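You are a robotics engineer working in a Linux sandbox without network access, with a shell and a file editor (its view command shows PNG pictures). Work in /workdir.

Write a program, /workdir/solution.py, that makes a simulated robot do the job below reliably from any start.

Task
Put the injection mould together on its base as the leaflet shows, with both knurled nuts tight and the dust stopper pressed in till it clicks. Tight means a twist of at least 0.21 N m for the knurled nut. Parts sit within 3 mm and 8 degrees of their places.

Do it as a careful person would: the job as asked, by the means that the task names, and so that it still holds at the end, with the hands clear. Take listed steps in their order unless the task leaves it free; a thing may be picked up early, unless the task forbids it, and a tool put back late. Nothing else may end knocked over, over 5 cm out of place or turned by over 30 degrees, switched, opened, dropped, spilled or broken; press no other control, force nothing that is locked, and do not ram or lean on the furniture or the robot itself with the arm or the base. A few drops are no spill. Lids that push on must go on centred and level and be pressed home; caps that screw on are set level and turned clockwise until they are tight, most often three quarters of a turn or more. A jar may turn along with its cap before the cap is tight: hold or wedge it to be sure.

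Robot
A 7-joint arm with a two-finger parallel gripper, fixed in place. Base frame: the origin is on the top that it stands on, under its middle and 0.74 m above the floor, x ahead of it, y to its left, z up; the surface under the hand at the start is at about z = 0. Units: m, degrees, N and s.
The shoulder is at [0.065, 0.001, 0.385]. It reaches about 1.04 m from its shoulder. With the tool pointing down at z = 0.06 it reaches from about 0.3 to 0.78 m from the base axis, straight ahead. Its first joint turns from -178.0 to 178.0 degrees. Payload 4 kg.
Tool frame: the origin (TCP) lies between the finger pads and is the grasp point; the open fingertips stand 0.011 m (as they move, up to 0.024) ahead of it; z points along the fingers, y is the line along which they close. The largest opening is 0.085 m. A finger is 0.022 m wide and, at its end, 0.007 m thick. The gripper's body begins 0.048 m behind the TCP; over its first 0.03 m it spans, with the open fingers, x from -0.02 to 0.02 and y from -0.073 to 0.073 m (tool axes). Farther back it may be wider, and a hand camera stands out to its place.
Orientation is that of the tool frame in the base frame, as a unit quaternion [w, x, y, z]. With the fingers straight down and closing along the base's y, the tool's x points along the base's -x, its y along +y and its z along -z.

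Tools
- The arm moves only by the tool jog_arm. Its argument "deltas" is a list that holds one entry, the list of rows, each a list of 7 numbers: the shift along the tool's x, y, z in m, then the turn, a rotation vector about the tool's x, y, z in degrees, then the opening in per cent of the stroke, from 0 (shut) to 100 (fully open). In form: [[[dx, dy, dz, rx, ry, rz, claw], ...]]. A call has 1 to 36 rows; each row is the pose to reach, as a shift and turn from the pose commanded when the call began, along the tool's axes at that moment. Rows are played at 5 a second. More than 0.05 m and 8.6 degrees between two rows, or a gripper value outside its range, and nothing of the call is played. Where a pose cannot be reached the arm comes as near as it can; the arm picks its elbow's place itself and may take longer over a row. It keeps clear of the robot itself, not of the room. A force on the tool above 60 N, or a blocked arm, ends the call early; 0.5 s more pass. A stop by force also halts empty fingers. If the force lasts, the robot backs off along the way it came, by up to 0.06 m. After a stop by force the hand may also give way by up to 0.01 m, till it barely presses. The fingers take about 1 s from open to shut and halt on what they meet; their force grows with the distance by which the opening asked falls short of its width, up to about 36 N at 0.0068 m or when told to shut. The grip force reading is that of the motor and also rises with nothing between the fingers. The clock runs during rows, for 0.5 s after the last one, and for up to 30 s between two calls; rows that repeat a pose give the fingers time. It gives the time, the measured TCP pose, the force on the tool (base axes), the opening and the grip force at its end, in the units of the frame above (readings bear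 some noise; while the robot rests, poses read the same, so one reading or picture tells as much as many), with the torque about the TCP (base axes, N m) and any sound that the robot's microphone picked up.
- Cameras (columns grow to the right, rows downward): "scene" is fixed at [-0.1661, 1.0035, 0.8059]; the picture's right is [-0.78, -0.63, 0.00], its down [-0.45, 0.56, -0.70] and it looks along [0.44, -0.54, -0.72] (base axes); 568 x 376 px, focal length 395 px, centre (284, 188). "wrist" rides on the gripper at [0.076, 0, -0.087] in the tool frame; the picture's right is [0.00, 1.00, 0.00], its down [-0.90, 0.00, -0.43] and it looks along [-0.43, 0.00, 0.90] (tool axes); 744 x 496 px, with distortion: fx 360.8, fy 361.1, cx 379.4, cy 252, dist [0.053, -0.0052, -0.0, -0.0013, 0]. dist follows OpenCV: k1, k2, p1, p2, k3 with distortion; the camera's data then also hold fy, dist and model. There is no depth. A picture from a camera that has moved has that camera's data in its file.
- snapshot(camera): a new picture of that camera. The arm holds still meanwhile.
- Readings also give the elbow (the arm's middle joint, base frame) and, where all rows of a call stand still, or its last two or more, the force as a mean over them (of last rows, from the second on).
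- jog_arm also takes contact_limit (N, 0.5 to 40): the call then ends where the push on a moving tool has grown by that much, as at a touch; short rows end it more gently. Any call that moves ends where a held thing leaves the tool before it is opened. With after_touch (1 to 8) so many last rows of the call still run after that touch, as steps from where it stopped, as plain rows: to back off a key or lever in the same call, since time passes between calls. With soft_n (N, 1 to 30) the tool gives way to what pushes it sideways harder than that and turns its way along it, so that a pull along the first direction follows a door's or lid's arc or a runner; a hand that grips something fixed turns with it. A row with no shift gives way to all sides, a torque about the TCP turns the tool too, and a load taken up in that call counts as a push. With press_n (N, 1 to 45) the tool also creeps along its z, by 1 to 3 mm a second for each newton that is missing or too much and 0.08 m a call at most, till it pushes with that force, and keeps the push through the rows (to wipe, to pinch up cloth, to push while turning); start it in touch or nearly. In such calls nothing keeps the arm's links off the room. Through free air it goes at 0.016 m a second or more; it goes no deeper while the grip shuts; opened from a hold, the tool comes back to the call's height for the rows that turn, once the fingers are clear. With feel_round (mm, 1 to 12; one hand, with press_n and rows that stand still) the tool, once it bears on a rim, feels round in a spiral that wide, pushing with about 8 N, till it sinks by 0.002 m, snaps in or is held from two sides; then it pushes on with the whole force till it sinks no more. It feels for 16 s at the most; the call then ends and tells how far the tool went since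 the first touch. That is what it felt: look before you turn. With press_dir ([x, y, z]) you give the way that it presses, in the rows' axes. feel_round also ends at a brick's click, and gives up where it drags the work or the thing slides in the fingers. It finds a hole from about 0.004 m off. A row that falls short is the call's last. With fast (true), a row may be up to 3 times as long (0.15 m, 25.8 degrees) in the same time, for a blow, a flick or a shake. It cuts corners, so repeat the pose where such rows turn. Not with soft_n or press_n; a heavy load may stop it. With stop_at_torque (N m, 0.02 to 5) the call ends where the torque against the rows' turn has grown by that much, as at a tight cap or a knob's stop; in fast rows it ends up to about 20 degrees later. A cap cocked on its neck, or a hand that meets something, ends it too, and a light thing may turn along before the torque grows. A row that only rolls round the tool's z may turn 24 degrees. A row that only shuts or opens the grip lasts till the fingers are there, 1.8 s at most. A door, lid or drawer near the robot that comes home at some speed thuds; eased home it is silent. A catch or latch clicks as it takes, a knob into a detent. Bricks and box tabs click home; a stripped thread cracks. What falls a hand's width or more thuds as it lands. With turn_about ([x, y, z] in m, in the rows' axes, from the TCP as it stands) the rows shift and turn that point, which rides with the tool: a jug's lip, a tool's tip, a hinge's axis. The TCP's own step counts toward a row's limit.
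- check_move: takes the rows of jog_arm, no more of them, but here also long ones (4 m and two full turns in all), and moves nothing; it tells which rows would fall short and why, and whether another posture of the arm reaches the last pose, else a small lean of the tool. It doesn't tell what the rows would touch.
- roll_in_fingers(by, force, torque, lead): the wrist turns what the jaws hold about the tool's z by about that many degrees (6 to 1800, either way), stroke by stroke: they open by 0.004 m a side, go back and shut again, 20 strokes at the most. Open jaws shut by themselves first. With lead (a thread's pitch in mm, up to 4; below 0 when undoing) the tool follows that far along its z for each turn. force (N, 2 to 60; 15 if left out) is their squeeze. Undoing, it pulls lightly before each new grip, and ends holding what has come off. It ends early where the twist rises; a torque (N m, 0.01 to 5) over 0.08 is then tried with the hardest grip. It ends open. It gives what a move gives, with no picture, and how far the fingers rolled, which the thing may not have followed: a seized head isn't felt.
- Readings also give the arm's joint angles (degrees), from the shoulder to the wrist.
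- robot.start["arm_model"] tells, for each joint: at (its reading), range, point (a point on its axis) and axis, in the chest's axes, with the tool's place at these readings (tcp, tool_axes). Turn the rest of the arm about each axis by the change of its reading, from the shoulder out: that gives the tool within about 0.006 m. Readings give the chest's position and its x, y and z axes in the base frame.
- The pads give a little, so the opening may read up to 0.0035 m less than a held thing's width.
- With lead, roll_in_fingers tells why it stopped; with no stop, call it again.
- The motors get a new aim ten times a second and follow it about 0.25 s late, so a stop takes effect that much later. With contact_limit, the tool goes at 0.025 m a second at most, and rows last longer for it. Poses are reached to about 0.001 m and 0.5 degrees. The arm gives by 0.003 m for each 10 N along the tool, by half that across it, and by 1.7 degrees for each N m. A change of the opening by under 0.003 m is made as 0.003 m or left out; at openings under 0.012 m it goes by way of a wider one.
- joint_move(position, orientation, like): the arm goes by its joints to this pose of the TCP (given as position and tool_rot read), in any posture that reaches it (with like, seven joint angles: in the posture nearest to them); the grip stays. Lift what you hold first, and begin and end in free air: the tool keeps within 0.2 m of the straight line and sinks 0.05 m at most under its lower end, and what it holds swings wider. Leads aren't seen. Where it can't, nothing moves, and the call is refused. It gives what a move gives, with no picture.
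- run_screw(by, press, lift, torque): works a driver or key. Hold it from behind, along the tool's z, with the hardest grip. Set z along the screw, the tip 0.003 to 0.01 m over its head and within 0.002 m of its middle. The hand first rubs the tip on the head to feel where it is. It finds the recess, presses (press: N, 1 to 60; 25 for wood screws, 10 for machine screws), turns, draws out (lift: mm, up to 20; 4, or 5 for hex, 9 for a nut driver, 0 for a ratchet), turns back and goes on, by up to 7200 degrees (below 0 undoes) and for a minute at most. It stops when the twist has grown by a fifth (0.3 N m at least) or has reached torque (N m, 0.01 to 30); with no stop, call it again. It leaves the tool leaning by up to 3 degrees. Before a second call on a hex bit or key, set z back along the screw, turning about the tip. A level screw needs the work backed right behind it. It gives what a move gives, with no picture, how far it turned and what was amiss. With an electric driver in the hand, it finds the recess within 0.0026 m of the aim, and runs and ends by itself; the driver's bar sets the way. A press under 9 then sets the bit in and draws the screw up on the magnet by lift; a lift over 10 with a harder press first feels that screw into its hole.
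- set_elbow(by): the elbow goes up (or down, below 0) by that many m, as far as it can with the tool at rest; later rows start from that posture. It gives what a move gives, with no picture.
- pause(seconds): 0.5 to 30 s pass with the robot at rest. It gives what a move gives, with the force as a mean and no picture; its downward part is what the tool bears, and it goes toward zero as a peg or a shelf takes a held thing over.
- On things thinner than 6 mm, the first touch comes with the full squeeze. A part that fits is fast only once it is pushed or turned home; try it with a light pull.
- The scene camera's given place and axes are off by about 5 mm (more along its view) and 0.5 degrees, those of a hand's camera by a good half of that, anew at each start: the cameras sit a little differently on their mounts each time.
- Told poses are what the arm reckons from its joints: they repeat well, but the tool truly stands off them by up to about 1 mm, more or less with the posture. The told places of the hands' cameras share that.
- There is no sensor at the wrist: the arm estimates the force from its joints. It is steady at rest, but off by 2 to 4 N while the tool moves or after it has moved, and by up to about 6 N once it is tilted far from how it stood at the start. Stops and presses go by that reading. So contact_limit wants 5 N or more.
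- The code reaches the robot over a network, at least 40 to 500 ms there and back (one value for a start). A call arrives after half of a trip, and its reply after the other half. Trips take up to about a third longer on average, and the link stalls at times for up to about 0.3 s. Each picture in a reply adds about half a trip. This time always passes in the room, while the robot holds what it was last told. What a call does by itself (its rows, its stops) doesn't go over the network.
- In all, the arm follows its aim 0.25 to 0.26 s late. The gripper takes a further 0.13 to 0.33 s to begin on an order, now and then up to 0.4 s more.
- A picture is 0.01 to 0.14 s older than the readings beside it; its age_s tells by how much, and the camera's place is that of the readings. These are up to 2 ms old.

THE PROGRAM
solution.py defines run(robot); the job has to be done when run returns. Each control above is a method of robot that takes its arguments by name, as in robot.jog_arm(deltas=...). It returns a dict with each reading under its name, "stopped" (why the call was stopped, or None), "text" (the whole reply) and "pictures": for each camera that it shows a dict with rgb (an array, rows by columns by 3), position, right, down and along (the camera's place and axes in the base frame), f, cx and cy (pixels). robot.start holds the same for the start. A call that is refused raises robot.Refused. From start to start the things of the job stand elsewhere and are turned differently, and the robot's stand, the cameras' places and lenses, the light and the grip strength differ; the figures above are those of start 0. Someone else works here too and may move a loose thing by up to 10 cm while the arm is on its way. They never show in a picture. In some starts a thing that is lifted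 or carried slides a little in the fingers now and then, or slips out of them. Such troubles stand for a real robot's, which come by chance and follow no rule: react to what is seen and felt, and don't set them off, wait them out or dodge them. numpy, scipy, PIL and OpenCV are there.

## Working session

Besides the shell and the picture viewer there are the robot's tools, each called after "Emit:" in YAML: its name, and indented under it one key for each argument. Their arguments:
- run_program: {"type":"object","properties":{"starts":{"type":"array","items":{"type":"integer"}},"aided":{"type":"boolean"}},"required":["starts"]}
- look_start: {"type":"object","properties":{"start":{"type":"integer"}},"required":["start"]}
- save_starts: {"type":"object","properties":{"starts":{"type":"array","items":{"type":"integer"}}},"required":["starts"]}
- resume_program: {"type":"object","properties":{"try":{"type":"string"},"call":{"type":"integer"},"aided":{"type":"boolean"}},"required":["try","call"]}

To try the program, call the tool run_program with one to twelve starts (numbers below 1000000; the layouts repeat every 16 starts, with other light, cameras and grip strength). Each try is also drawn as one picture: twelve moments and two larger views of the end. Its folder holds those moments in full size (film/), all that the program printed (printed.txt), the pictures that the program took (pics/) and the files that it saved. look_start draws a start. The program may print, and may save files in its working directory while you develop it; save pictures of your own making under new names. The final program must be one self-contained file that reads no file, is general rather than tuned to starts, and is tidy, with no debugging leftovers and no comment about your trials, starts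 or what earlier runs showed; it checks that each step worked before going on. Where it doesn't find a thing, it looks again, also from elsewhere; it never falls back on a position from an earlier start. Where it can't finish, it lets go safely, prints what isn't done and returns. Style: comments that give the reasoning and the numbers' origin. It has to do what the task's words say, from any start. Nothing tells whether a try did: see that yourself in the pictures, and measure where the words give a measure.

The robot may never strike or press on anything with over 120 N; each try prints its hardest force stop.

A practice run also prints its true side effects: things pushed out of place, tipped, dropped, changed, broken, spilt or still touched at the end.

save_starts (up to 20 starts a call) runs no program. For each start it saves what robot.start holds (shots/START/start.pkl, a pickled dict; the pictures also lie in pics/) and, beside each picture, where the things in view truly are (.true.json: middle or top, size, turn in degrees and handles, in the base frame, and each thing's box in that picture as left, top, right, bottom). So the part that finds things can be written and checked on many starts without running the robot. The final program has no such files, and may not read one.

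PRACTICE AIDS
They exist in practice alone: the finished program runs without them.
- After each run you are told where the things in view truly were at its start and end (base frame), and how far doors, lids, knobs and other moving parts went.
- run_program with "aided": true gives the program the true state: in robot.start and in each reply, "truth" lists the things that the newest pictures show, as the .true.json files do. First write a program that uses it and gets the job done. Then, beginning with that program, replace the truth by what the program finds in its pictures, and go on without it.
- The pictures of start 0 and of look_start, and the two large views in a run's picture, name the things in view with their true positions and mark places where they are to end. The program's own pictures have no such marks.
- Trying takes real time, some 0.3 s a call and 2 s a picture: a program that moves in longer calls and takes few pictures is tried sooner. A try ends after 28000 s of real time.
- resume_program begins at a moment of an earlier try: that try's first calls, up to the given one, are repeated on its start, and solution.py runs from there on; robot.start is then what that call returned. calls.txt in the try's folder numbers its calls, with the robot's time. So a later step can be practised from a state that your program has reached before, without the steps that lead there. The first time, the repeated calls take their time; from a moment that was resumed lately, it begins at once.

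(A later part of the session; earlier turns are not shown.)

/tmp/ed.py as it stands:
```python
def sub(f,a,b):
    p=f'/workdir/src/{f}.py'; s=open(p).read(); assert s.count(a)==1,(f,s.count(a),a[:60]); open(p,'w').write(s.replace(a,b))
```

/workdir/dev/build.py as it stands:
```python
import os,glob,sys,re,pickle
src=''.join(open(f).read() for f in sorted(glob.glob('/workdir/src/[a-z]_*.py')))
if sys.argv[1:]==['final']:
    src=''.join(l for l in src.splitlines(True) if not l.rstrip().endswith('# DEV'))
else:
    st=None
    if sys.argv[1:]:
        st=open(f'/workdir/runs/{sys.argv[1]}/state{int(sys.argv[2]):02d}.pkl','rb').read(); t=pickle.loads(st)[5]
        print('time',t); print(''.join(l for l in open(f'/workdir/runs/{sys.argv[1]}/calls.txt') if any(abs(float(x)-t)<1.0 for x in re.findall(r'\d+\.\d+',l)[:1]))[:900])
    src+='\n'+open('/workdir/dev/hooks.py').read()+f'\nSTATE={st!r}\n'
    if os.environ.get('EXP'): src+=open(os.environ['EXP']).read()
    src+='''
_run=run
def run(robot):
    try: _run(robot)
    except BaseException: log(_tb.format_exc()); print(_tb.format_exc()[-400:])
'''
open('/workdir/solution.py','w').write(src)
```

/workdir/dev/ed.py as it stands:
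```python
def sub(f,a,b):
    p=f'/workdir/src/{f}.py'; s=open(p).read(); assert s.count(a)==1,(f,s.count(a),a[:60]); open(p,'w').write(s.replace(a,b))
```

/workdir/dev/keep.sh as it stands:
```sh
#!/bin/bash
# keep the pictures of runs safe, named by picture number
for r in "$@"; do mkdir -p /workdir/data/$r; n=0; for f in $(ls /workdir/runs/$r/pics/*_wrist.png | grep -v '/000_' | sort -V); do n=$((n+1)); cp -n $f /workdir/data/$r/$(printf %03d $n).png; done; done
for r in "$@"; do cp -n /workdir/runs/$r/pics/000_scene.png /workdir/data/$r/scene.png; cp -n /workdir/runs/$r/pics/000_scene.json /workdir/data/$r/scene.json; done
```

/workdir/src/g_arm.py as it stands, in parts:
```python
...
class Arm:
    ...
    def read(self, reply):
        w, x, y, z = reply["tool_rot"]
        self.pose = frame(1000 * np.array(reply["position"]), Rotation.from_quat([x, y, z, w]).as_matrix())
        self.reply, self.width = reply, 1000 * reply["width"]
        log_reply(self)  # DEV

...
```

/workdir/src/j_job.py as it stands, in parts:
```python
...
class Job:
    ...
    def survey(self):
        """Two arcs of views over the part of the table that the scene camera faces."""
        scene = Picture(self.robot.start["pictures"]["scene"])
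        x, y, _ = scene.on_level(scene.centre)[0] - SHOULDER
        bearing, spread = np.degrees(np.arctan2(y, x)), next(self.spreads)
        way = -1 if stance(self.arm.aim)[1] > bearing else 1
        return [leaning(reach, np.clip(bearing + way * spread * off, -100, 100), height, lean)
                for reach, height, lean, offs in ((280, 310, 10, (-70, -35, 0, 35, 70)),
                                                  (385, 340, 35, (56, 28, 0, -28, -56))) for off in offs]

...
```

```bash
cd /workdir; dev/keep.sh 040_start2008; grep -v '^      \.' runs/040_start2008/log.txt | grep -v 'refit \(rack\|ring\)\|mould\|rolled' | cut -c1-150 | head -120; cat dev/x5.py; grep -n 'picture 16[6-8]$' -B2 runs/039_start1020/log.txt | cut -c1-60; awk '$0 ~ / 21[56][0-9]\./' runs/039_start1020/calls.txt | cut -c1-100 | head -8
```

```text
===== nut (70, 0, 110)
 plan nut       711.7 -292.2   8.1 yaw    0 tilt   0 m 0.82 (array([714.23, -24.16, 336.65,   0.03,   0.  ,  70.56,  -5.87]), 29.4, 41.4)
   ends nut       711.8 -292.4   8.1 yaw    0 tilt   0 m 0.00 0.0
   refit nut       711.8 -292.4   8.1 yaw    0 tilt   0 m 0.00 moved [ 0.16 -0.17 -0.  ]
   gone nut       711.7 -292.2   8.1 yaw    0 tilt   0 m 0.00
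 plan nut       745.9 -307.5   8.1 yaw  180 tilt 179 m 0.69 (array([495.3 , -21.23, 211.32,  -4.  ,  -6.09, -35.2 ,  -2.93]), 29.4, 41.4)
   refit nut       745.4 -308.0   8.0 yaw  180 tilt 180 m 0.78 moved [-0.51 -0.54 -0.04]
 plan nut       745.4 -308.0   8.0 yaw  180 tilt 180 m 0.78 (array([496.36, -21.27, 212.88,  -4.  ,  -6.21, -34.58,  -2.64]), 29.4, 41.4)
   refit nut       745.5 -307.5   8.2 yaw  180 tilt 179 m 0.67 moved [0.07 0.45 0.15]
   last look 1.0 0 0.67
   grasp 30.1 tilt 53
   held 0.75 [ 0.26  0.4  14.06] moved [ 0.12  0.4  -0.09] [-0.    0.09 -0.01]
   held 0.7 [-0.01 -0.01 13.97] moved [-0.27 -0.41 -0.09] [-0.01 -0.06 -0.05]
   set down 1.1 nut       651.9 -215.6  15.7 yaw -163 tilt  90 m 0.70
 plan nut       652.0 -215.8  14.7 yaw -163 tilt  90 m 0.70 (array([633.6 , -41.54, 248.25,   4.  , -47.96,  63.29, -51.78]), 29.4, 41.4)
   refit nut       649.3 -213.8  14.7 yaw   61 tilt  89 m 0.78 moved [-2.7   1.96  0.04]
 plan nut       649.3 -213.8  14.7 yaw   61 tilt  89 m 0.78 (array([626.22, -41.27, 252.22,   4.  , -48.07,  61.19, -51.57]), 29.4, 41.4)
   refit nut       648.8 -214.1  14.8 yaw   61 tilt  88 m 0.77 moved [-0.5  -0.21  0.06]
   last look 1.0 0 0.77
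   grasp 28.7 tilt 44
   held 0.7 [-6.42 -0.02 28.36] moved [ 0.75 -0.02 -0.03] [-0.   -0.27 -0.  ]
   held 0.69 [-6.35  0.38 28.29] moved [ 0.07  0.41 -0.07] [ 0.01 -0.14  0.04]
   set down 0.1 nut       652.5 -215.5   8.1 yaw   -0 tilt   0 m 0.69
 plan nut       652.5 -215.5   8.0 yaw   -0 tilt   0 m 0.69 (array([629.87, -20.02, 336.57,   0.12,   0.  ,  49.27,   4.92]), 29.4, 41.4)
   refit nut       652.3 -215.5   8.0 yaw   -0 tilt   0 m 0.81 moved [-0.18  0.01  0.  ]
 plan nut       652.3 -215.5   8.0 yaw   -0 tilt   0 m 0.81 (array([629.72, -20.03, 336.58,   0.12,   0.  ,  49.25,   4.93]), 29.4, 41.4)
   refit nut       652.1 -215.3   8.1 yaw   -0 tilt   0 m 0.74 moved [-0.26  0.21  0.03]
   last look 1.0 0 0.74
   grasp 30.1 tilt 0
   held 0.78 [-0.26  0.26 27.08] moved [-0.05  0.26 -0.07] [ 0.03 -0.27  0.  ]
   held 0.77 [-0.11  0.38 27.06] moved [ 0.15  0.12 -0.03] [0.01 0.06 0.  ]
   held 0.73 [ 0.06  0.21 27.04] moved [ 0.18 -0.17 -0.02] [-0.01  0.07 -0.  ]
   down [ 0.02 -0.52  7.71] False
   started 7.3 7.3
   seated 0.76 1.0 [0.03 0.01 7.05]
   seated 0.69 1.0 [-0.13  0.02  0.48]
===== bush (0, 0, 92)
 plan bush      589.1  -10.4  16.9 yaw   -0 tilt   0 m 0.84 (array([529.43,  -1.13, 354.7 ,  -0.01,   0.  ,  34.22,   1.13]), 26, 38)
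   refit bush      589.1  -10.6  16.9 yaw   -0 tilt   0 m 0.81 moved [-0.02 -0.17  0.  ]
 plan bush      589.1  -10.6  16.9 yaw   -0 tilt   0 m 0.81 (array([529.44,  -1.15, 354.7 ,  -0.  ,   0.  ,  34.22,   1.15]), 26, 38)
   refit bush      588.9  -10.7  16.9 yaw   -0 tilt   0 m 0.81 moved [-0.18 -0.06  0.01]
   last look 1.0 0 0.81
   grasp 25.5 tilt 0
   held 0.84 [-0.51  0.01 45.72] moved [-0.16  0.01 -0.08] [ 0.04 -0.43  0.  ]
!! trouble the bush slipped from the fingers [464.8 -86.4 173. ] 1446.6
   search bush [465. -86. 144.] pictures to 22 []
   searched ['bush      519.6  -57.7  16.8 yaw    0 tilt   0 m 0.75']
 plan bush      519.6  -57.7  16.8 yaw    0 tilt   0 m 0.75 (array([463.29,  -7.15, 354.66,  -0.01,   0.  ,  24.32,  22.15]), 26, 38)
   refit bush      519.4  -57.7  16.9 yaw   -0 tilt   0 m 0.84 moved [-0.23 -0.04  0.02]
 plan bush      519.4  -57.7  16.9 yaw   -0 tilt   0 m 0.84 (array([463.16,  -7.15, 354.68,  -0.02,   0.  ,  24.32,  22.16]), 26, 38)
   ends bush      518.4  -58.1  16.9 yaw   -0 tilt   0 m 0.05 0.04
   refit bush      518.4  -58.1  16.9 yaw   -0 tilt   0 m 0.05 moved [-0.94 -0.37  0.  ]
!! trouble the bush is no longer there [519.5 -57.7 115.4] 1489.3
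   search bush [519. -58.  17.] pictures to 27 []
   stray bush      519.8   11.4  11.7 yaw   94 tilt  66 m 0.61 False
   searched ['bush      519.8   11.4  11.7 yaw   94 tilt  66 m 0.61']
 plan bush      519.8   11.4  11.7 yaw   94 tilt  66 m 0.61 (array([523.65,  28.53, 257.82,  -4.  ,  42.97,  55.87,  29.25]), 26, 38)
   refit bush      519.5   11.4  12.4 yaw   94 tilt  66 m 0.79 moved [-0.25  0.02  0.73]
 plan bush      519.5   11.4  12.4 yaw   94 tilt  66 m 0.79 (array([523.87,  28.6 , 257.91,  -4.  ,  42.97,  56.07,  29.21]), 26, 38)
   refit bush      519.9   10.5  11.9 yaw   95 tilt  68 m 0.79 moved [ 0.37 -0.96 -0.5 ]
   last look 1.0 0 0.79
   grasp 24.1 tilt 43
   held 0.75 [-11.15   0.04  50.2 ] moved [-0.57  0.04 -0.1 ] [-0.02 -0.08 -0.02]
   held 0.68 [-10.39   0.04  50.46] moved [0.76 0.01 0.26] [-0.01  0.85 -0.01]
   held 0.73 [-10.03   0.27  50.68] moved [0.35 0.23 0.22] [0.02 0.79 0.02]
   down [ 0.41 -0.34 17.5 ] False
   felt [0.05 0.18 0.34] 
   held 0.78 [-10.02   0.39  50.63] moved [ 0.01  0.11 -0.05] [ 0.01 -0.21  0.01]
   seated 0.91 0.81 [-0.02  0.2   0.77]
===== ring (0, 0, 110)
 plan ring      449.8 -268.9   6.3 yaw   -0 tilt   0 m 0.88 (array([473.65, -34.61, 333.18,   0.02,   0.  ,  23.53,   4.6 ]), 52, 64)
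 plan ring      449.9 -268.7   6.2 yaw   -0 tilt   0 m 0.88 (array([473.5 , -34.58, 333.16,   0.01,   0.  ,  23.5 ,   4.57]), 52, 64)
   last look 1.0 0 0.85
   grasp 51.4 tilt 0
   held 0.82 [-0.48  0.14 23.78] moved [-0.17  0.14 -0.11] [-0.02 -0.23 -0.  ]
   held 0.79 [-0.34  0.34 23.79] moved [0.15 0.2  0.01] [-0.05 -0.13 -0.  ]
   held 0.85 [-0.44  0.19 23.84] moved [-0.1  -0.14  0.05] [0.02 0.1  0.  ]
   down [ 0.07 -0.07  0.39] False
   seated 0.89 1.0 [-0.06  0.08  0.53]
===== stopper (0, 0, 119)
   search stopper [ 432. -100.  128.] pictures to 43 []
   searched ['stopper   453.7 -266.8   8.5 yaw -179 tilt  44 m 0.66']
 plan stopper   453.7 -266.8   8.5 yaw -179 tilt  44 m 0.66 (array([354.17, -49.73, 302.99,   4.  ,  46.7 , -25.52,   4.71]), 19.8, 31.8)
   refit stopper   453.4 -266.8   8.7 yaw -180 tilt  43 m 0.70 moved [-0.3  -0.03  0.16]
 plan stopper   453.4 -266.8   8.7 yaw -180 tilt  43 m 0.70 (array([353.66, -49.17, 304.6 ,   4.  ,  45.1 , -25.  ,   4.83]), 19.8, 31.8)
   refit stopper   453.3 -266.8   8.7 yaw -180 tilt  44 m 0.68 moved [-0.06 -0.03 -0.02]
   last look 1.0 0 0.68
   grasp 19.6 tilt 28
   held 0.71 [ 3.98  0.38 37.13] moved [ 0.13  0.38 -0.04] [ 0.04  0.52 -0.03]
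   held 0.75 [ 4.13  0.04 37.11] moved [ 0.15 -0.34 -0.02] [-0.02 -0.    0.01]
   held 0.75 [ 4.04  0.27 37.06] moved [-0.09  0.23 -0.04] [ 0.02 -0.06 -0.02]
   down [-0.27 -0.44  1.22] False
   seated 0.65 0.8 [-0.35  0.27  1.29]
   pressed True -1.3 [-9.3, 3.4, 44.6]
   seated 0.75 0.8 [-0.06 -0.24  0.39]

_R=[None]; _D={'phase':None,'done':set()}
_pick=Job.pick; _move=Job.move
def _drop(job,tag):
    _D['phase']=None; arm=job.arm
    log('   DROP',tag,job.held.kind,(arm.pose@job.grip)[:3,3].round())
    arm.set_fingers(job.span+7); arm.set_fingers(0); job.check_hold()
def pick(self,part,plan):
    if _R[0] is None: _R[0]=np.random.default_rng(SEED+int(abs(self.robot.start['joint angles'][0])*10+self.robot.start['pictures']['wrist']['f']*100))
    r=_R[0]; step=self.bench.steps_left()[0]; _D['phase']=None
    if step not in _D['done']:
        _D['done'].add(step)
        if r.random()<PROB.get(part.kind,PROB['']): _D['phase']=r.choice(list(PHASES))
    return _pick(self,part,plan)
def move(self,pose,*a,**k):
    ok=_move(self,pose,*a,**k)
    if self.held and _D['phase']=='A' and _R[0].random()<.6: _drop(self,'A')
    return ok
Job.pick=pick; Job.move=move
def SLIP(job,poses):
    if job.held and _D['phase']:
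        if poses is None: _drop(job,'C')
        elif _D['phase']=='A': _drop(job,'A')
        elif _D['phase']=='B':
            k=int(_R[0].integers(1,len(poses)+1)); job.arm.play(poses[:k]); _drop(job,'B'); return poses[k-1:]
    return poses
SEED=1; PROB={'':.3,'pin':.45}; PHASES='AAABBBBBC'
1690-      . t 2144.6 p [ 209.1 -121.2   43.1] F [-1.1, 0.3,
1691-      . t 2146.2 p [ 208.2 -119.4   37.1] F [-1.7, -2.0
1692:      . picture 166
--
1699-      . t 2151.1 p [ 209.3 -119.6   87.5] F [-0.2, -2.1
1700-      . miss [-0.1 -0.7 -0.6] [ 0.07 -0.04  0.01] chang
1701:      . picture 167
--
1711-      . t 2161.3 p [292.8 -57.3 251.8] F [0.9, -0.7, -0
1712-      . miss [-0.12 -0.2   0.46] [ 0.13  0.1  -0.09] ch
1713:      . picture 168
700 2150.1 s jog_arm
701 2151.1 s jog_arm
702 2151.2 s snapshot
703 2154.1 s jog_arm
704 2155.3 s jog_arm
705 2157.3 s jog_arm
706 2159.9 s jog_arm
707 2161.3 s jog_armcp: cannot stat '/workdir/runs/040_start2008/pics/000_scene.png': No such file or directory
cp: cannot stat '/workdir/runs/040_start2008/pics/000_scene.json': No such file or directory
```

```bash
cd /workdir && python - <<'E'
exec(open('dev/ed.py').read())
sub('j_job','np.clip(bearing + way * spread * off, -100, 100)','np.clip(bearing + way * spread * off, -140, 100)')
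E
python dev/build.py 039_start1020 18
```

```text
time 2105.8
689 2105.8 s jog_arm
690 2105.9 s snapshot
```

Emit:
resume_program:
  try: "039_start1020"
  call: 705

```text
start 1020: the program ran to its end; ended at 2367 s after 72 calls; force stops 0; side effects: none; picture: runs/041_start1020/film.png
truly, at the start (base frame, m): ejector plate middle [0.617, 0.338, 0.006], turned -163.0 degrees; retainer plate middle [0.498, -0.063, 0.005], turned -118.0 degrees; core plate middle [0.31, 0.184, 0.01], turned -116.0 degrees; cavity plate middle [0.504, 0.111, 0.009], turned -147.0 degrees; ejector pin middle [0.385, -0.177, 0.048], turned -134.0 degrees; ejector pin middle [0.358, -0.206, 0.048], turned -134.0 degrees; ejector pin middle [0.33, -0.235, 0.048], turned -134.0 degrees; spacer block middle [0.765, 0.233, 0.026], turned -1.0 degrees; return spring middle [0.331, -0.144, 0.015], turned 109.0 degrees; core insert middle [0.176, -0.369, 0.01], turned -135.0 degrees; spacer block middle [0.67, 0.141, 0.026], turned -60.0 degrees; return spring middle [0.076, -0.375, 0.015], turned -179.0 degrees; core insert middle [0.248, -0.15, 0.01], turned -5.0 degrees; sprue bush middle [0.391, -0.086, 0.017], turned 123.0 degrees; locating ring middle [0.088, -0.286, 0.006], turned -127.0 degrees; knurled nut middle [0.198, -0.243, 0.008], turned 83.0 degrees
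truly, at the end (base frame, m): ejector plate middle [0.325, -0.008, 0.026], turned -135.0 degrees; retainer plate middle [0.325, -0.008, 0.037], turned -135.0 degrees; core plate middle [0.324, -0.008, 0.082], turned -135.0 degrees; cavity plate middle [0.325, -0.008, 0.101], turned -135.0 degrees; spacer block middle [0.374, 0.042, 0.046], turned 45.0 degrees; spacer block middle [0.275, -0.057, 0.046], turned 45.0 degrees; sprue bush middle [0.325, -0.008, 0.109], turned 137.0 degrees; locating ring middle [0.325, -0.008, 0.116], turned -38.0 degrees; knurled nut middle [0.374, 0.042, 0.118], turned 140.0 degrees; knurled nut middle [0.275, -0.057, 0.118], turned 35.0 degrees; dust stopper middle [0.325, -0.008, 0.129], turned -134.0 degrees; pin block middle [0.309, -0.256, 0.012], turned -134.0 degrees; leaflet middle [0.578, -0.266, 0.133], turned -134.0 degrees
Trying again: the stopper is not where it seemed to be.
The mould is together, both nuts are tight and the stopper has clicked in.
```

```bash
cd /workdir && sed -i "s/^SEED=.*/SEED=2; PROB={'':.35,'nut':.6,'pin':.3,'ring':.5,'insert':.5}; PHASES='AAABBBBBC'/" dev/x5.py && EXP=dev/x5.py python dev/build.py
```

```text
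(no output)
```

Emit:
run_program:
  starts: [90,91,92,93,94,95]

```text
start 90: the program ran to its end; ended at 2246 s after 804 calls; force stops 0; side effects: none; picture: runs/042_start90/film.png
truly, at the start (base frame, m): ejector plate middle [0.157, 0.367, 0.006], turned 24.0 degrees; retainer plate middle [0.334, 0.337, 0.005], turned -126.0 degrees; core plate middle [0.165, 0.093, 0.01], turned 88.0 degrees; cavity plate middle [0.174, 0.237, 0.009], turned -2.0 degrees; ejector pin middle [0.468, 0.304, 0.048], turned 2.0 degrees; ejector pin middle [0.508, 0.305, 0.048], turned 2.0 degrees; ejector pin middle [0.548, 0.306, 0.048], turned 2.0 degrees; ejector pin middle [0.588, 0.307, 0.048], turned 2.0 degrees; spacer block middle [0.316, 0.045, 0.026], turned -17.0 degrees; return spring middle [0.713, 0.365, 0.015], turned -126.0 degrees; core insert middle [0.455, 0.043, 0.01], turned 89.0 degrees; spacer block middle [0.024, 0.264, 0.026], turned -36.0 degrees; return spring middle [0.434, 0.089, 0.015], turned -66.0 degrees; core insert middle [0.63, 0.149, 0.01], turned 62.0 degrees; sprue bush middle [0.834, 0.338, 0.017], turned -177.0 degrees; locating ring middle [0.765, 0.106, 0.006], turned -60.0 degrees
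truly, at the end (base frame, m): ejector plate middle [0.157, 0.367, 0.006], turned 24.0 degrees; retainer plate middle [0.334, 0.337, 0.005], turned -126.0 degrees; core plate middle [0.165, 0.093, 0.01], turned 88.0 degrees; cavity plate middle [0.174, 0.237, 0.009], turned -2.0 degrees; ejector pin middle [0.468, 0.304, 0.048], turned 2.0 degrees; ejector pin middle [0.508, 0.305, 0.048], turned 2.0 degrees; ejector pin middle [0.548, 0.306, 0.048], turned 2.0 degrees; ejector pin middle [0.588, 0.307, 0.048], turned 2.0 degrees; spacer block middle [0.356, 0.185, 0.046], turned -15.0 degrees; return spring middle [0.713, 0.365, 0.015], turned -126.0 degrees; core insert middle [0.455, 0.043, 0.01], turned 89.0 degrees; spacer block middle [0.414, -0.062, 0.026], turned 180.0 degrees; return spring middle [0.434, 0.089, 0.015], turned -66.0 degrees; core insert middle [0.63, 0.149, 0.01], turned 62.0 degrees; sprue bush middle [0.834, 0.338, 0.017], turned -177.0 degrees; locating ring middle [0.765, 0.106, 0.006], turned -60.0 degrees
Trying again: the spacer slipped from the fingers.
Stopped: the spacer could not be put in. Not done: spacer, spacer, ejector, pin, pin, pin, pin, retainer, spring, spring, core, insert, insert, cavity, nut, nut, bush, ring, stopper.

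start 91: the program ran to its end; ended at 2075 s after 702 calls; force stops 0; side effects: none; picture: runs/042_start91/film.png
truly, at the start (base frame, m): ejector plate middle [0.22, 0.335, 0.006], turned 45.0 degrees; retainer plate middle [0.472, 0.242, 0.005], turned -8.0 degrees; core plate middle [0.347, -0.095, 0.01], turned 122.0 degrees; cavity plate middle [0.273, 0.188, 0.009], turned -12.0 degrees; ejector pin middle [0.626, 0.219, 0.048], turned -7.0 degrees; ejector pin middle [0.666, 0.214, 0.048], turned -7.0 degrees; ejector pin middle [0.705, 0.21, 0.048], turned -7.0 degrees; ejector pin middle [0.745, 0.205, 0.048], turned -7.0 degrees; spacer block middle [0.415, 0.378, 0.026], turned -60.0 degrees; return spring middle [0.387, 0.299, 0.015], turned 20.0 degrees; core insert middle [0.337, 0.289, 0.01], turned 77.0 degrees; spacer block middle [0.085, 0.29, 0.026], turned -159.0 degrees; return spring middle [0.76, 0.095, 0.015], turned 78.0 degrees; core insert middle [0.692, 0.298, 0.01], turned 12.0 degrees; sprue bush middle [0.575, 0.068, 0.012], turned 8.0 degrees; locating ring middle [0.857, 0.122, 0.006], turned 168.0 degrees
truly, at the end (base frame, m): ejector plate middle [0.476, 0.135, 0.026], turned 0.0 degrees; retainer plate middle [0.476, 0.135, 0.037], turned 0.0 degrees; core plate middle [0.476, 0.135, 0.082], turned -180.0 degrees; cavity plate middle [0.476, 0.135, 0.101], turned 0.0 degrees; spacer block middle [0.406, 0.135, 0.046], turned -180.0 degrees; spacer block middle [0.546, 0.135, 0.046], turned 180.0 degrees; sprue bush middle [0.477, 0.135, 0.109], turned 65.0 degrees; locating ring middle [0.477, 0.135, 0.116], turned 134.0 degrees; knurled nut middle [0.406, 0.135, 0.118], turned -63.0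 degrees; knurled nut middle [0.546, 0.135, 0.118], turned 96.0 degrees; dust stopper middle [0.477, 0.135, 0.129], turned -137.0 degrees; pin block middle [0.735, 0.206, 0.012], turned -7.0 degrees; leaflet middle [0.476, 0.519, 0.133], turned 0.0 degrees
Trying again: the pin slipped from the fingers.
Trying again: the insert slipped from the fingers.
Trying again: the nut slipped from the fingers.
Trying again: the ring slipped from the fingers.
The mould is together, both nuts are tight and the stopper has clicked in.

start 92: the program ran to its end; ended at 3470 s after 1054 calls; force stops 0; side effects: none; picture: runs/042_start92/film.png
truly, at the start (base frame, m): ejector plate middle [0.617, 0.338, 0.006], turned -163.0 degrees; retainer plate middle [0.498, -0.063, 0.005], turned -118.0 degrees; core plate middle [0.31, 0.184, 0.01], turned -116.0 degrees; cavity plate middle [0.504, 0.111, 0.009], turned -147.0 degrees; ejector pin middle [0.385, -0.177, 0.048], turned -134.0 degrees; ejector pin middle [0.358, -0.206, 0.048], turned -134.0 degrees; ejector pin middle [0.33, -0.235, 0.048], turned -134.0 degrees; ejector pin middle [0.302, -0.263, 0.048], turned -134.0 degrees; spacer block middle [0.765, 0.233, 0.026], turned -1.0 degrees; return spring middle [0.331, -0.144, 0.015], turned 109.0 degrees; core insert middle [0.176, -0.369, 0.01], turned -135.0 degrees; spacer block middle [0.67, 0.141, 0.026], turned -60.0 degrees; return spring middle [0.076, -0.375, 0.015], turned -179.0 degrees; core insert middle [0.248, -0.15, 0.01], turned -5.0 degrees; sprue bush middle [0.391, -0.086, 0.017], turned 123.0 degrees; locating ring middle [0.088, -0.286, 0.006], turned -127.0 degrees
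truly, at the end (base frame, m): ejector plate middle [0.325, -0.008, 0.026], turned 45.0 degrees; retainer plate middle [0.325, -0.008, 0.037], turned -135.0 degrees; core plate middle [0.325, -0.007, 0.082], turned -135.0 degrees; cavity plate middle [0.324, -0.008, 0.101], turned -135.0 degrees; spacer block middle [0.374, 0.042, 0.046], turned 45.0 degrees; spacer block middle [0.275, -0.057, 0.046], turned 45.0 degrees; sprue bush middle [0.325, -0.008, 0.109], turned 168.0 degrees; locating ring middle [0.324, -0.008, 0.116], turned 1.0 degrees; knurled nut middle [0.275, -0.057, 0.118], turned 132.0 degrees; knurled nut middle [0.374, 0.042, 0.118], turned 145.0 degrees; dust stopper middle [0.325, -0.008, 0.129], turned 178.0 degrees; pin block middle [0.311, -0.26, 0.012], turned -133.0 degrees; leaflet middle [0.578, -0.266, 0.133], turned -134.0 degrees
Trying again: the ejector slipped from the fingers.
Trying again: the ejector is no longer there.
Trying again: the pin slipped from the fingers.
Trying again: the pin slipped from the fingers.
Trying again: the spring slipped from the fingers.
Trying again: the spring slipped from the fingers.
Trying again: the core slipped from the fingers.
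Trying again: the insert slipped from the fingers.
Trying again: the nut slipped from the fingers.
Trying again: the ring slipped from the fingers.
The mould is together, both nuts are tight and the stopper has clicked in.

start 93: the program ran to its end; ended at 2064 s after 751 calls; force stops 0; side effects: none; picture: runs/042_start93/film.png
truly, at the start (base frame, m): ejector plate middle [0.285, 0.348, 0.006], turned 145.0 degrees; retainer plate middle [0.353, 0.114, 0.005], turned -5.0 degrees; core plate middle [0.188, 0.206, 0.01], turned -175.0 degrees; cavity plate middle [-0.041, 0.404, 0.009], turned 160.0 degrees; ejector pin middle [0.506, 0.39, 0.048], turned 0.0 degrees; ejector pin middle [0.546, 0.39, 0.048], turned 0.0 degrees; ejector pin middle [0.586, 0.39, 0.048], turned 0.0 degrees; spacer block middle [0.116, 0.302, 0.026], turned 3.0 degrees; return spring middle [0.631, 0.33, 0.015], turned 49.0 degrees; core insert middle [0.757, 0.411, 0.01], turned -69.0 degrees; spacer block middle [0.177, 0.42, 0.026], turned 144.0 degrees; return spring middle [0.611, 0.453, 0.015], turned 161.0 degrees; core insert middle [0.548, 0.289, 0.01], turned 68.0 degrees; sprue bush middle [0.379, 0.443, 0.017], turned 135.0 degrees; locating ring middle [0.56, 0.111, 0.006], turned -151.0 degrees; knurled nut middle [0.743, 0.169, 0.008], turned -74.0 degrees
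truly, at the end (base frame, m): ejector plate middle [0.376, 0.235, 0.026], turned 0.0 degrees; retainer plate middle [0.376, 0.235, 0.037], turned 0.0 degrees; core plate middle [0.376, 0.235, 0.082], turned 0.0 degrees; cavity plate middle [0.376, 0.235, 0.101], turned 0.0 degrees; spacer block middle [0.446, 0.235, 0.046], turned 0.0 degrees; spacer block middle [0.306, 0.235, 0.046], turned 0.0 degrees; sprue bush middle [0.376, 0.235, 0.109], turned -146.0 degrees; locating ring middle [0.377, 0.236, 0.116], turned -163.0 degrees; knurled nut middle [0.306, 0.235, 0.118], turned -43.0 degrees; knurled nut middle [0.446, 0.235, 0.118], turned -105.0 degrees; dust stopper middle [0.376, 0.235, 0.129], turned 49.0 degrees; pin block middle [0.576, 0.39, 0.012], turned 0.0 degrees; leaflet middle [0.467, 0.596, 0.133], turned -4.0 degrees
Trying again: the pin slipped from the fingers.
Trying again: the spring slipped from the fingers.
Trying again: the nut slipped from the fingers.
Trying again: the bush slipped from the fingers.
Trying again: the ring slipped from the fingers.
The mould is together, both nuts are tight and the stopper has clicked in.

start 94: the program ran to its end; ended at 2220 s after 811 calls; force stops 0; side effects: none; picture: runs/042_start94/film.png
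truly, at the start (base frame, m): ejector plate middle [0.132, 0.492, 0.006], turned 50.0 degrees; retainer plate middle [0.282, 0.421, 0.005], turned 41.0 degrees; core plate middle [0.227, 0.176, 0.01], turned 107.0 degrees; cavity plate middle [0.261, 0.317, 0.009], turned -1.0 degrees; ejector pin middle [0.617, 0.315, 0.048], turned 13.0 degrees; ejector pin middle [0.656, 0.324, 0.048], turned 13.0 degrees; ejector pin middle [0.695, 0.332, 0.048], turned 13.0 degrees; ejector pin middle [0.734, 0.341, 0.048], turned 13.0 degrees; spacer block middle [0.453, 0.089, 0.026], turned -89.0 degrees; return spring middle [0.651, 0.429, 0.015], turned -53.0 degrees; core insert middle [0.435, 0.375, 0.01], turned 104.0 degrees; spacer block middle [0.068, 0.264, 0.026], turned 84.0 degrees; return spring middle [0.701, 0.218, 0.015], turned 166.0 degrees; core insert middle [0.644, 0.021, 0.01], turned -10.0 degrees; sprue bush middle [0.716, 0.428, 0.017], turned 35.0 degrees; locating ring middle [0.925, 0.311, 0.006], turned 26.0 degrees
truly, at the end (base frame, m): ejector plate middle [0.476, 0.235, 0.026], turned 0.0 degrees; retainer plate middle [0.476, 0.235, 0.037], turned 0.0 degrees; core plate middle [0.476, 0.235, 0.082], turned 0.0 degrees; cavity plate middle [0.476, 0.235, 0.101], turned 0.0 degrees; spacer block middle [0.406, 0.235, 0.046], turned -180.0 degrees; spacer block middle [0.546, 0.235, 0.046], turned 0.0 degrees; sprue bush middle [0.476, 0.235, 0.109], turned 36.0 degrees; locating ring middle [0.477, 0.234, 0.116], turned 17.0 degrees; knurled nut middle [0.546, 0.235, 0.118], turned -106.0 degrees; knurled nut middle [0.406, 0.235, 0.118], turned 131.0 degrees; dust stopper middle [0.476, 0.235, 0.129], turned 25.0 degrees; pin block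 middle [0.724, 0.34, 0.012], turned 13.0 degrees; leaflet middle [0.431, 0.618, 0.133], turned 0.0 degrees
Trying again: the spacer slipped from the fingers.
Trying again: the pin slipped from the fingers.
Trying again: the retainer slipped from the fingers.
Trying again: the insert slipped from the fingers.
Trying again: the insert slipped from the fingers.
Trying again: the nut slipped from the fingers.
Trying again: the nut slipped from the fingers.
Trying again: the ring slipped from the fingers.
Trying again: the stopper slipped from the fingers.
The mould is together, both nuts are tight and the stopper has clicked in.

start 95: the program ran to its end; ended at 2549 s after 961 calls; force stops 0; side effects: none; picture: runs/042_start95/film.png
truly, at the start (base frame, m): ejector plate middle [0.359, 0.032, 0.006], turned 137.0 degrees; retainer plate middle [0.452, 0.094, 0.005], turned -53.0 degrees; core plate middle [0.264, -0.088, 0.01], turned -138.0 degrees; cavity plate middle [0.237, 0.237, 0.009], turned -117.0 degrees; ejector pin middle [0.559, -0.101, 0.048], turned -45.0 degrees; ejector pin middle [0.588, -0.129, 0.048], turned -45.0 degrees; ejector pin middle [0.616, -0.158, 0.048], turned -45.0 degrees; ejector pin middle [0.644, -0.186, 0.048], turned -45.0 degrees; spacer block middle [0.324, 0.185, 0.026], turned 0.0 degrees; return spring middle [0.622, -0.29, 0.015], turned -165.0 degrees; core insert middle [0.644, -0.347, 0.01], turned -175.0 degrees; spacer block middle [0.149, -0.179, 0.026], turned 177.0 degrees; return spring middle [0.299, -0.165, 0.015], turned -36.0 degrees; core insert middle [0.77, -0.181, 0.01], turned -176.0 degrees; sprue bush middle [0.424, -0.262, 0.011], turned 114.0 degrees; locating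 ring middle [0.799, -0.335, 0.006], turned -134.0 degrees
truly, at the end (base frame, m): ejector plate middle [0.424, -0.176, 0.072], turned 122.0 degrees; retainer plate middle [0.452, 0.094, 0.005], turned -53.0 degrees; core plate middle [0.264, -0.088, 0.01], turned -138.0 degrees; cavity plate middle [0.237, 0.237, 0.009], turned -117.0 degrees; ejector pin middle [0.559, -0.101, 0.048], turned -45.0 degrees; ejector pin middle [0.588, -0.129, 0.048], turned -45.0 degrees; ejector pin middle [0.616, -0.158, 0.048], turned -45.0 degrees; ejector pin middle [0.644, -0.186, 0.048], turned -45.0 degrees; spacer block middle [0.383, -0.12, 0.046], turned 125.0 degrees; return spring middle [0.622, -0.29, 0.015], turned -165.0 degrees; core insert middle [0.644, -0.347, 0.01], turned -175.0 degrees; spacer block middle [0.482, -0.22, 0.046], turned 106.0 degrees; return spring middle [0.299, -0.165, 0.015], turned -36.0 degrees; core insert middle [0.77, -0.181, 0.01], turned -176.0 degrees; sprue bush middle [0.424, -0.262, 0.011], turned 114.0 degrees; locating ring middle [0.799, -0.335, 0.006], turned -134.0 degrees
Trying again: the spacer slipped from the fingers.
Trying again: the spacer slipped from the fingers.
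Trying again: the ejector slipped from the fingers.
Trying again: the ejector slipped from the fingers.
Trying again: the ejector slipped from the fingers.
Trying again: the ejector slipped from the fingers.
Trying again: the ejector slipped from the fingers.
Trying again: the ejector slipped from the fingers.
Trying again: the ejector slipped from the fingers.
Trying again: the ejector slipped from the fingers.
Stopped: the ejector could not be put in. Not done: ejector, pin, pin, pin, pin, retainer, spring, spring, core, insert, insert, cavity, nut, nut, bush, ring, stopper.
```

```bash
cd /workdir && dev/keep.sh $(cd runs; ls -d 042*) 2>&1 | tail -3; grep -v '^      \.' runs/042_start90/log.txt | grep -v 'refit\|thing\|settle\|mould' | head -60 | cut -c1-150; echo ----; grep -v '^      \.' runs/042_start95/log.txt | grep -v 'refit\|thing\|settle\|mould' | head -80 | cut -c1-150
```

```text
   hole pin       587.3  306.3  48.2 yaw    2 tilt   0 m 0.66
   hole pin       507.1  304.0  47.9 yaw    2 tilt   0 m 0.64
   hole pin       467.4  302.8  48.0 yaw    2 tilt   0 m 0.60
   hole pin       547.2  304.9  47.4 yaw    2 tilt   0 m 0.55
base merit 0.6288182544536588
===== spacer (-70, 0, 20)
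 plan spacer    315.8   44.4  26.0 yaw  163 tilt   0 m 0.79 (array([259.54,   9.78, 369.64,   0.06,   0.  ,  -7.04, -27.08]), 56, 68)
 plan spacer    316.3   44.9  26.0 yaw  163 tilt   0 m 0.82 (array([260.14,   9.84, 369.63,   0.07,   0.  ,  -6.92, -26.89]), 56, 68)
   last look 1.0 0 0.84
   grasp 56.1 tilt 0
   held 0.77 [ 0.03  0.32 60.46] moved [0.31 0.32 0.44] [ 0.07  0.86 -0.01]
   DROP B spacer [356. 186. 149.]
!! trouble the spacer slipped from the fingers [356.4 184.9 208.8] 135.9
   search spacer [356. 185. 174.] pictures to 20 []
   searched ['spacer     24.1  263.3  25.9 yaw  144 tilt   0 m 0.86']
 plan spacer     24.1  263.3  25.9 yaw  144 tilt   0 m 0.86 (array([331.87,  87.56, 362.63,   4.  , -14.51,  18.03, -20.04]), 26, 38)
 plan spacer     24.1  263.5  25.9 yaw  144 tilt   0 m 0.67 (array([332.23,  87.59, 362.6 ,   4.  , -14.34,  18.1 , -20.01]), 26, 38)
   last look 1.0 0 0.84
   grasp 26.1 tilt 15
   held 0.82 [12.76  0.1  63.13] moved [0.3  0.1  0.01] [-0.08  0.24  0.06]
   held 0.88 [12.75  0.24 62.89] moved [-0.    0.13 -0.24] [-0.03  0.01  0.06]
   set down 0.2 spacer     -2.1  354.1  26.4 yaw    0 tilt   0 m 0.88
 plan spacer     -1.8  355.4  26.1 yaw    0 tilt   0 m 0.88 (array([361.84,  99.79, 369.71,   0.09,   0.  ,  11.23,  80.33]), 56, 68)
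 plan spacer     -1.7  356.6  26.1 yaw    0 tilt   0 m 0.79 (array([362.93,  99.74, 369.73,   0.09,   0.  ,  11.39,  80.51]), 56, 68)
   last look 1.0 0 0.83
   grasp 56.1 tilt 0
   held 0.8 [ 0.37  0.13 60.11] moved [0.32 0.13 0.37] [ 0.01 -0.1  -0.03]
   held 0.8 [-0.24  0.18 59.76] moved [-0.61  0.05 -0.35] [ 0.   -0.26 -0.25]
   held 0.82 [-0.59  0.25 59.51] moved [-0.35  0.07 -0.24] [-0.08  0.05 -0.02]
   down [ 0.32  0.16 52.88] False
   felt [-0.56 -0.16 52.59] 
   held 0.83 [-0.37  0.35 59.49] moved [ 0.22  0.1  -0.03] [-0.05  0.28  0.15]
   held 0.8 [-0.13 -0.01 59.21] moved [ 0.24 -0.37 -0.27] [-0.04  0.18 -0.09]
   held 0.83 [-0.19 -0.02 59.11] moved [-0.05 -0.   -0.1 ] [-0.02 -0.03  0.03]
   down [ 0.47  0.35 52.89] False
   felt [ 0.75  0.1  52.59] 
   held 0.84 [-0.29  0.19 59.19] moved [-0.1   0.2   0.08] [-0.02 -0.67  0.11]
   held 0.81 [-0.32  0.62 59.15] moved [-0.03  0.43 -0.04] [ 0.06 -0.08  0.07]
   held 0.82 [-0.71  0.19 59.  ] moved [-0.39 -0.43 -0.15] [-0.04  0.01 -0.02]
   down [ 0.2   0.23 52.8 ] False
   felt [ 0.3   0.5  52.41] 
   held 0.89 [-1.21  0.34 58.71] moved [-0.5   0.16 -0.29] [-0.06 -0.78  0.14]
   held 0.83 [ 0.69  0.38 58.67] moved [ 1.9   0.04 -0.04] [-0.02  1.82  0.06]
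   set down 0.5 spacer    414.6  -62.3  26.7 yaw   -0 tilt   0 m 0.83
 plan spacer    414.8  -62.2  26.1 yaw   -0 tilt   0 m 0.83 (array([359.99, -10.15, 369.72,   0.22,   0.  ,  10.72,  10.08]), 56, 68)
 plan spacer    415.0  -62.3  26.1 yaw   -0 tilt   0 m 0.84 (array([360.27, -10.17, 369.75,   0.23,   0.  ,  10.78,   9.96]), 56, 68)
   last look 1.0 0 0.76
   grasp 56.1 tilt 0
   held 0.8 [-0.07  0.41 60.45] moved [-0.39  0.41  0.31] [-0.02 -0.03  0.07]
   held 0.8 [ 0.03  0.58 60.37] moved [ 0.1   0.17 -0.08] [-0.02 -0.42 -0.03]
   held 0.8 [-0.29  0.47 60.09] moved [-0.32 -0.11 -0.29] [-0.07  0.12 -0.12]
   down [-0.05  0.18 52.61] False
   felt [ 0.19 -0.04 52.42] 
   held 0.89 [-0.61  0.7  59.81] moved [-0.31  0.23 -0.27] [ 0.03 -0.82  0.09]
   held 0.88 [-0.12  0.51 59.69] moved [ 0.49 -0.19 -0.12] [-0.04  0.18  0.04]
   held 0.88 [-0.43  0.42 59.54] moved [-0.31 -0.09 -0.15] [ 0.    0.02 -0.03]
   down [-0.17  0.01 52.49] False
   felt [-0.57 -0.39 52.29] 
   held 0.83 [-0.73  0.44 59.28] moved [-0.3   0.01 -0.26] [ 0.02 -0.26  0.02]
   held 0.84 [ 0.11  0.23 59.41] moved [ 0.85 -0.21  0.13] [ 0.03  0.79 -0.13]
----
   hole pin       586.9 -129.2  48.2 yaw  -45 tilt   0 m 0.64
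   hole pin       615.4 -157.6  47.9 yaw  -45 tilt   0 m 0.61
   hole pin       558.7 -101.2  47.9 yaw  -45 tilt   0 m 0.60
   hole pin       643.7 -185.8  48.1 yaw  -45 tilt   0 m 0.60
base merit 0.6102955258079288
===== spacer (-70, 0, 20)
 plan spacer    148.4 -179.3  26.1 yaw  177 tilt   0 m 0.71 (array([282.28, -41.5 , 345.24,  -4.  ,  41.9 ,  14.48,  -4.33]), 56, 68)
 plan spacer    148.7 -179.2  26.1 yaw  177 tilt   0 m 0.71 (array([282.3 , -41.48, 345.34,  -4.  ,  41.84,  14.45,  -4.3 ]), 56, 68)
   last look 1.0 0 0.8
   grasp 56.0 tilt 22
   held 0.84 [16.58  0.15 56.9 ] moved [-0.32  0.15  0.11] [-0.03 -0.22  0.03]
   DROP B spacer [ 482. -219.  148.]
!! trouble the spacer slipped from the fingers [ 486.3 -224.1  207. ] 105.4
   search spacer [ 482. -220.  174.] pictures to 19 []
   searched ['spacer    323.4  185.1  25.9 yaw   -0 tilt   0 m 0.76']
 plan spacer    323.4  185.1  25.9 yaw   -0 tilt   0 m 0.76 (array([321.07,  34.99, 369.53,   0.1 ,   0.  ,   4.28, -35.47]), 56, 68)
 plan spacer    323.5  185.7  25.9 yaw   -1 tilt   0 m 0.69 (array([321.5 ,  35.07, 369.5 ,   0.1 ,   0.  ,   4.35, -35.75]), 56, 68)
   last look 1.0 0 0.76
   grasp 56.0 tilt 0
   held poor 0.43
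   held 0.79 [-1.14  0.04 63.73] moved [-1.1   0.04  3.79] [ 0.02 -0.84 -0.09]
   held 0.75 [-0.95 -0.13 63.84] moved [ 0.19 -0.17  0.11] [-0.03  0.15  0.05]
   held 0.67 [-0.68  0.11 63.98] moved [0.28 0.24 0.15] [ 0.01 -0.09  0.07]
   down [ 0.21  0.27 51.92] False
   felt [-0.11  0.05 51.73] 
   held poor 0.64
   held 0.64 [-1.13  0.51 63.96] moved [-0.45  0.4  -0.02] [ 0.04 -0.1   0.05]
   held 0.75 [-1.28  0.35 63.94] moved [-0.15 -0.15 -0.02] [-0.1   0.24  0.15]
   held 0.71 [-0.98  0.38 64.04] moved [0.3  0.03 0.1 ] [ 0.   -0.23 -0.02]
   down [ 0.07  0.17 51.77] False
   felt [-0.94 -0.18 51.77] 
   held poor 0.61
   held 0.61 [-1.08 -0.04 64.05] moved [-0.11 -0.42  0.  ] [-0.05 -0.02 -0.02]
   held 0.79 [-1.18  0.06 64.16] moved [-0.1   0.1   0.11] [-0.01  0.04 -0.01]
   held 0.73 [-1.36  0.01 64.07] moved [-0.18 -0.05 -0.09] [ 0.02  0.07 -0.04]
   down [-0.16  0.23 51.63] False
   felt [-0.78  0.41 51.73] 
   held poor 0.64
   held 0.64 [-0.92  0.02 64.11] moved [0.43 0.01 0.04] [-0.03 -0.11  0.04]
   held 0.75 [-1.    0.23 64.05] moved [-0.07  0.21 -0.06] [ 0.01 -0.14 -0.05]
   set down -0.6 spacer    496.7 -366.6  25.5 yaw  -30 tilt   0 m 0.75
 plan spacer    496.9 -366.6  26.2 yaw  -30 tilt   0 m 0.75 (array([569.78, -40.21, 369.79,   0.46,   0.  ,  41.81,   9.99]), 56, 68)
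 plan spacer    497.4 -366.7  26.2 yaw  -30 tilt   0 m 0.71 (array([570.33, -40.18, 369.79,   0.47,   0.  ,  41.91,  10.  ]), 56, 68)
   last look 1.0 0 0.74
   grasp 56.0 tilt 0
   held 0.68 [-0.17  0.1  60.61] moved [0.43 0.1  0.2 ] [-0.02 -0.23  0.1 ]
   held 0.77 [-0.33  0.21 60.76] moved [-0.15  0.11  0.16] [ 0.03  0.46 -0.05]
   held 0.69 [-0.51  0.19 60.97] moved [-0.19 -0.03  0.21] [-0.07 -0.1   0.18]
   down [ 0.02  0.28 52.04] False
   felt [-0.81 -0.03 51.74] 
   held poor 0.61
   held 0.61 [-0.55 -0.05 60.96] moved [-0.03 -0.24 -0.02] [-0.02  0.07 -0.04]
   held 0.74 [-0.52  0.22 61.05] moved [0.02 0.27 0.09] [ 0.03 -0.14 -0.01]
   held 0.66 [-0.41  0.33 61.01] moved [ 0.11  0.11 -0.04] [0.03 0.05 0.  ]
   down [-0.47 -0.05 52.3 ] False
   felt [-0.67  1.04 51.5 ] 
   held poor 0.62
   held 0.62 [ 0.12  0.21 61.01] moved [ 0.53 -0.12 -0.01] [-0.02  0.81  0.11]
   held 0.71 [-0.03 -0.08 61.11] moved [-0.15 -0.28  0.11] [ 0.04 -0.04 -0.07]
   held 0.73 [-0.29 -0.02 61.17] moved [-0.26  0.06  0.06] [ 0.02 -0.01  0.01]
   down [-0.86  0.49 51.64] False
   felt [-0.96  0.36 51.43] 
   held 0.67 [-0.11 -0.07 60.96] moved [ 0.18 -0.05 -0.21] [ 0.01 -0.25  0.02]
   held 0.78 [ 0.38  0.03 60.77] moved [ 0.49  0.1  -0.18] [ 0.01  0.13 -0.  ]
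   set down -0.6 spacer    497.3 -366.4  25.6 yaw  -30 tilt   0 m 0.78
 plan spacer    497.4 -366.5  26.1 yaw  -30 tilt   0 m 0.78 (array([569.45, -40.06, 369.71,   0.21,   0.  ,  41.64,   9.75]), 56, 68)
 plan spacer    497.7 -366.5  26.1 yaw  -30 tilt   0 m 0.70 (array([569.65, -40.04, 369.71,   0.23,   0.  ,  41.67,   9.94]), 56, 68)
   last look 1.0 0 0.76
   grasp 56.0 tilt 0
   held 0.75 [ 0.28  0.29 60.28] moved [-0.17  0.29  0.04] [ 0.01 -0.25  0.15]
   held 0.77 [ 0.34 -0.01 60.63] moved [ 0.07 -0.3   0.35] [-0.01  0.5  -0.14]
   held 0.7 [ 0.36  0.01 60.85] moved [0.02 0.03 0.23] [ 0.03  0.05 -0.1 ]
   down [ 0.42  0.3  51.92] False
   felt [-0.45 -0.25 51.72] 
   held poor 0.63
   held 0.63 [ 0.33 -0.04 60.96] moved [-0.03 -0.06  0.11] [-0.04  0.27  0.13]
   held 0.73 [ 0.45  0.17 61.02] moved [0.12 0.21 0.06] [ 0.   -0.13  0.04]
   held 0.7 [ 0.27  0.35 60.89] moved [-0.17  0.18 -0.13] [0.   0.14 0.02]
   down [-0.14  0.19 51.72] False
   felt [-0.18  0.26 51.73] 
```

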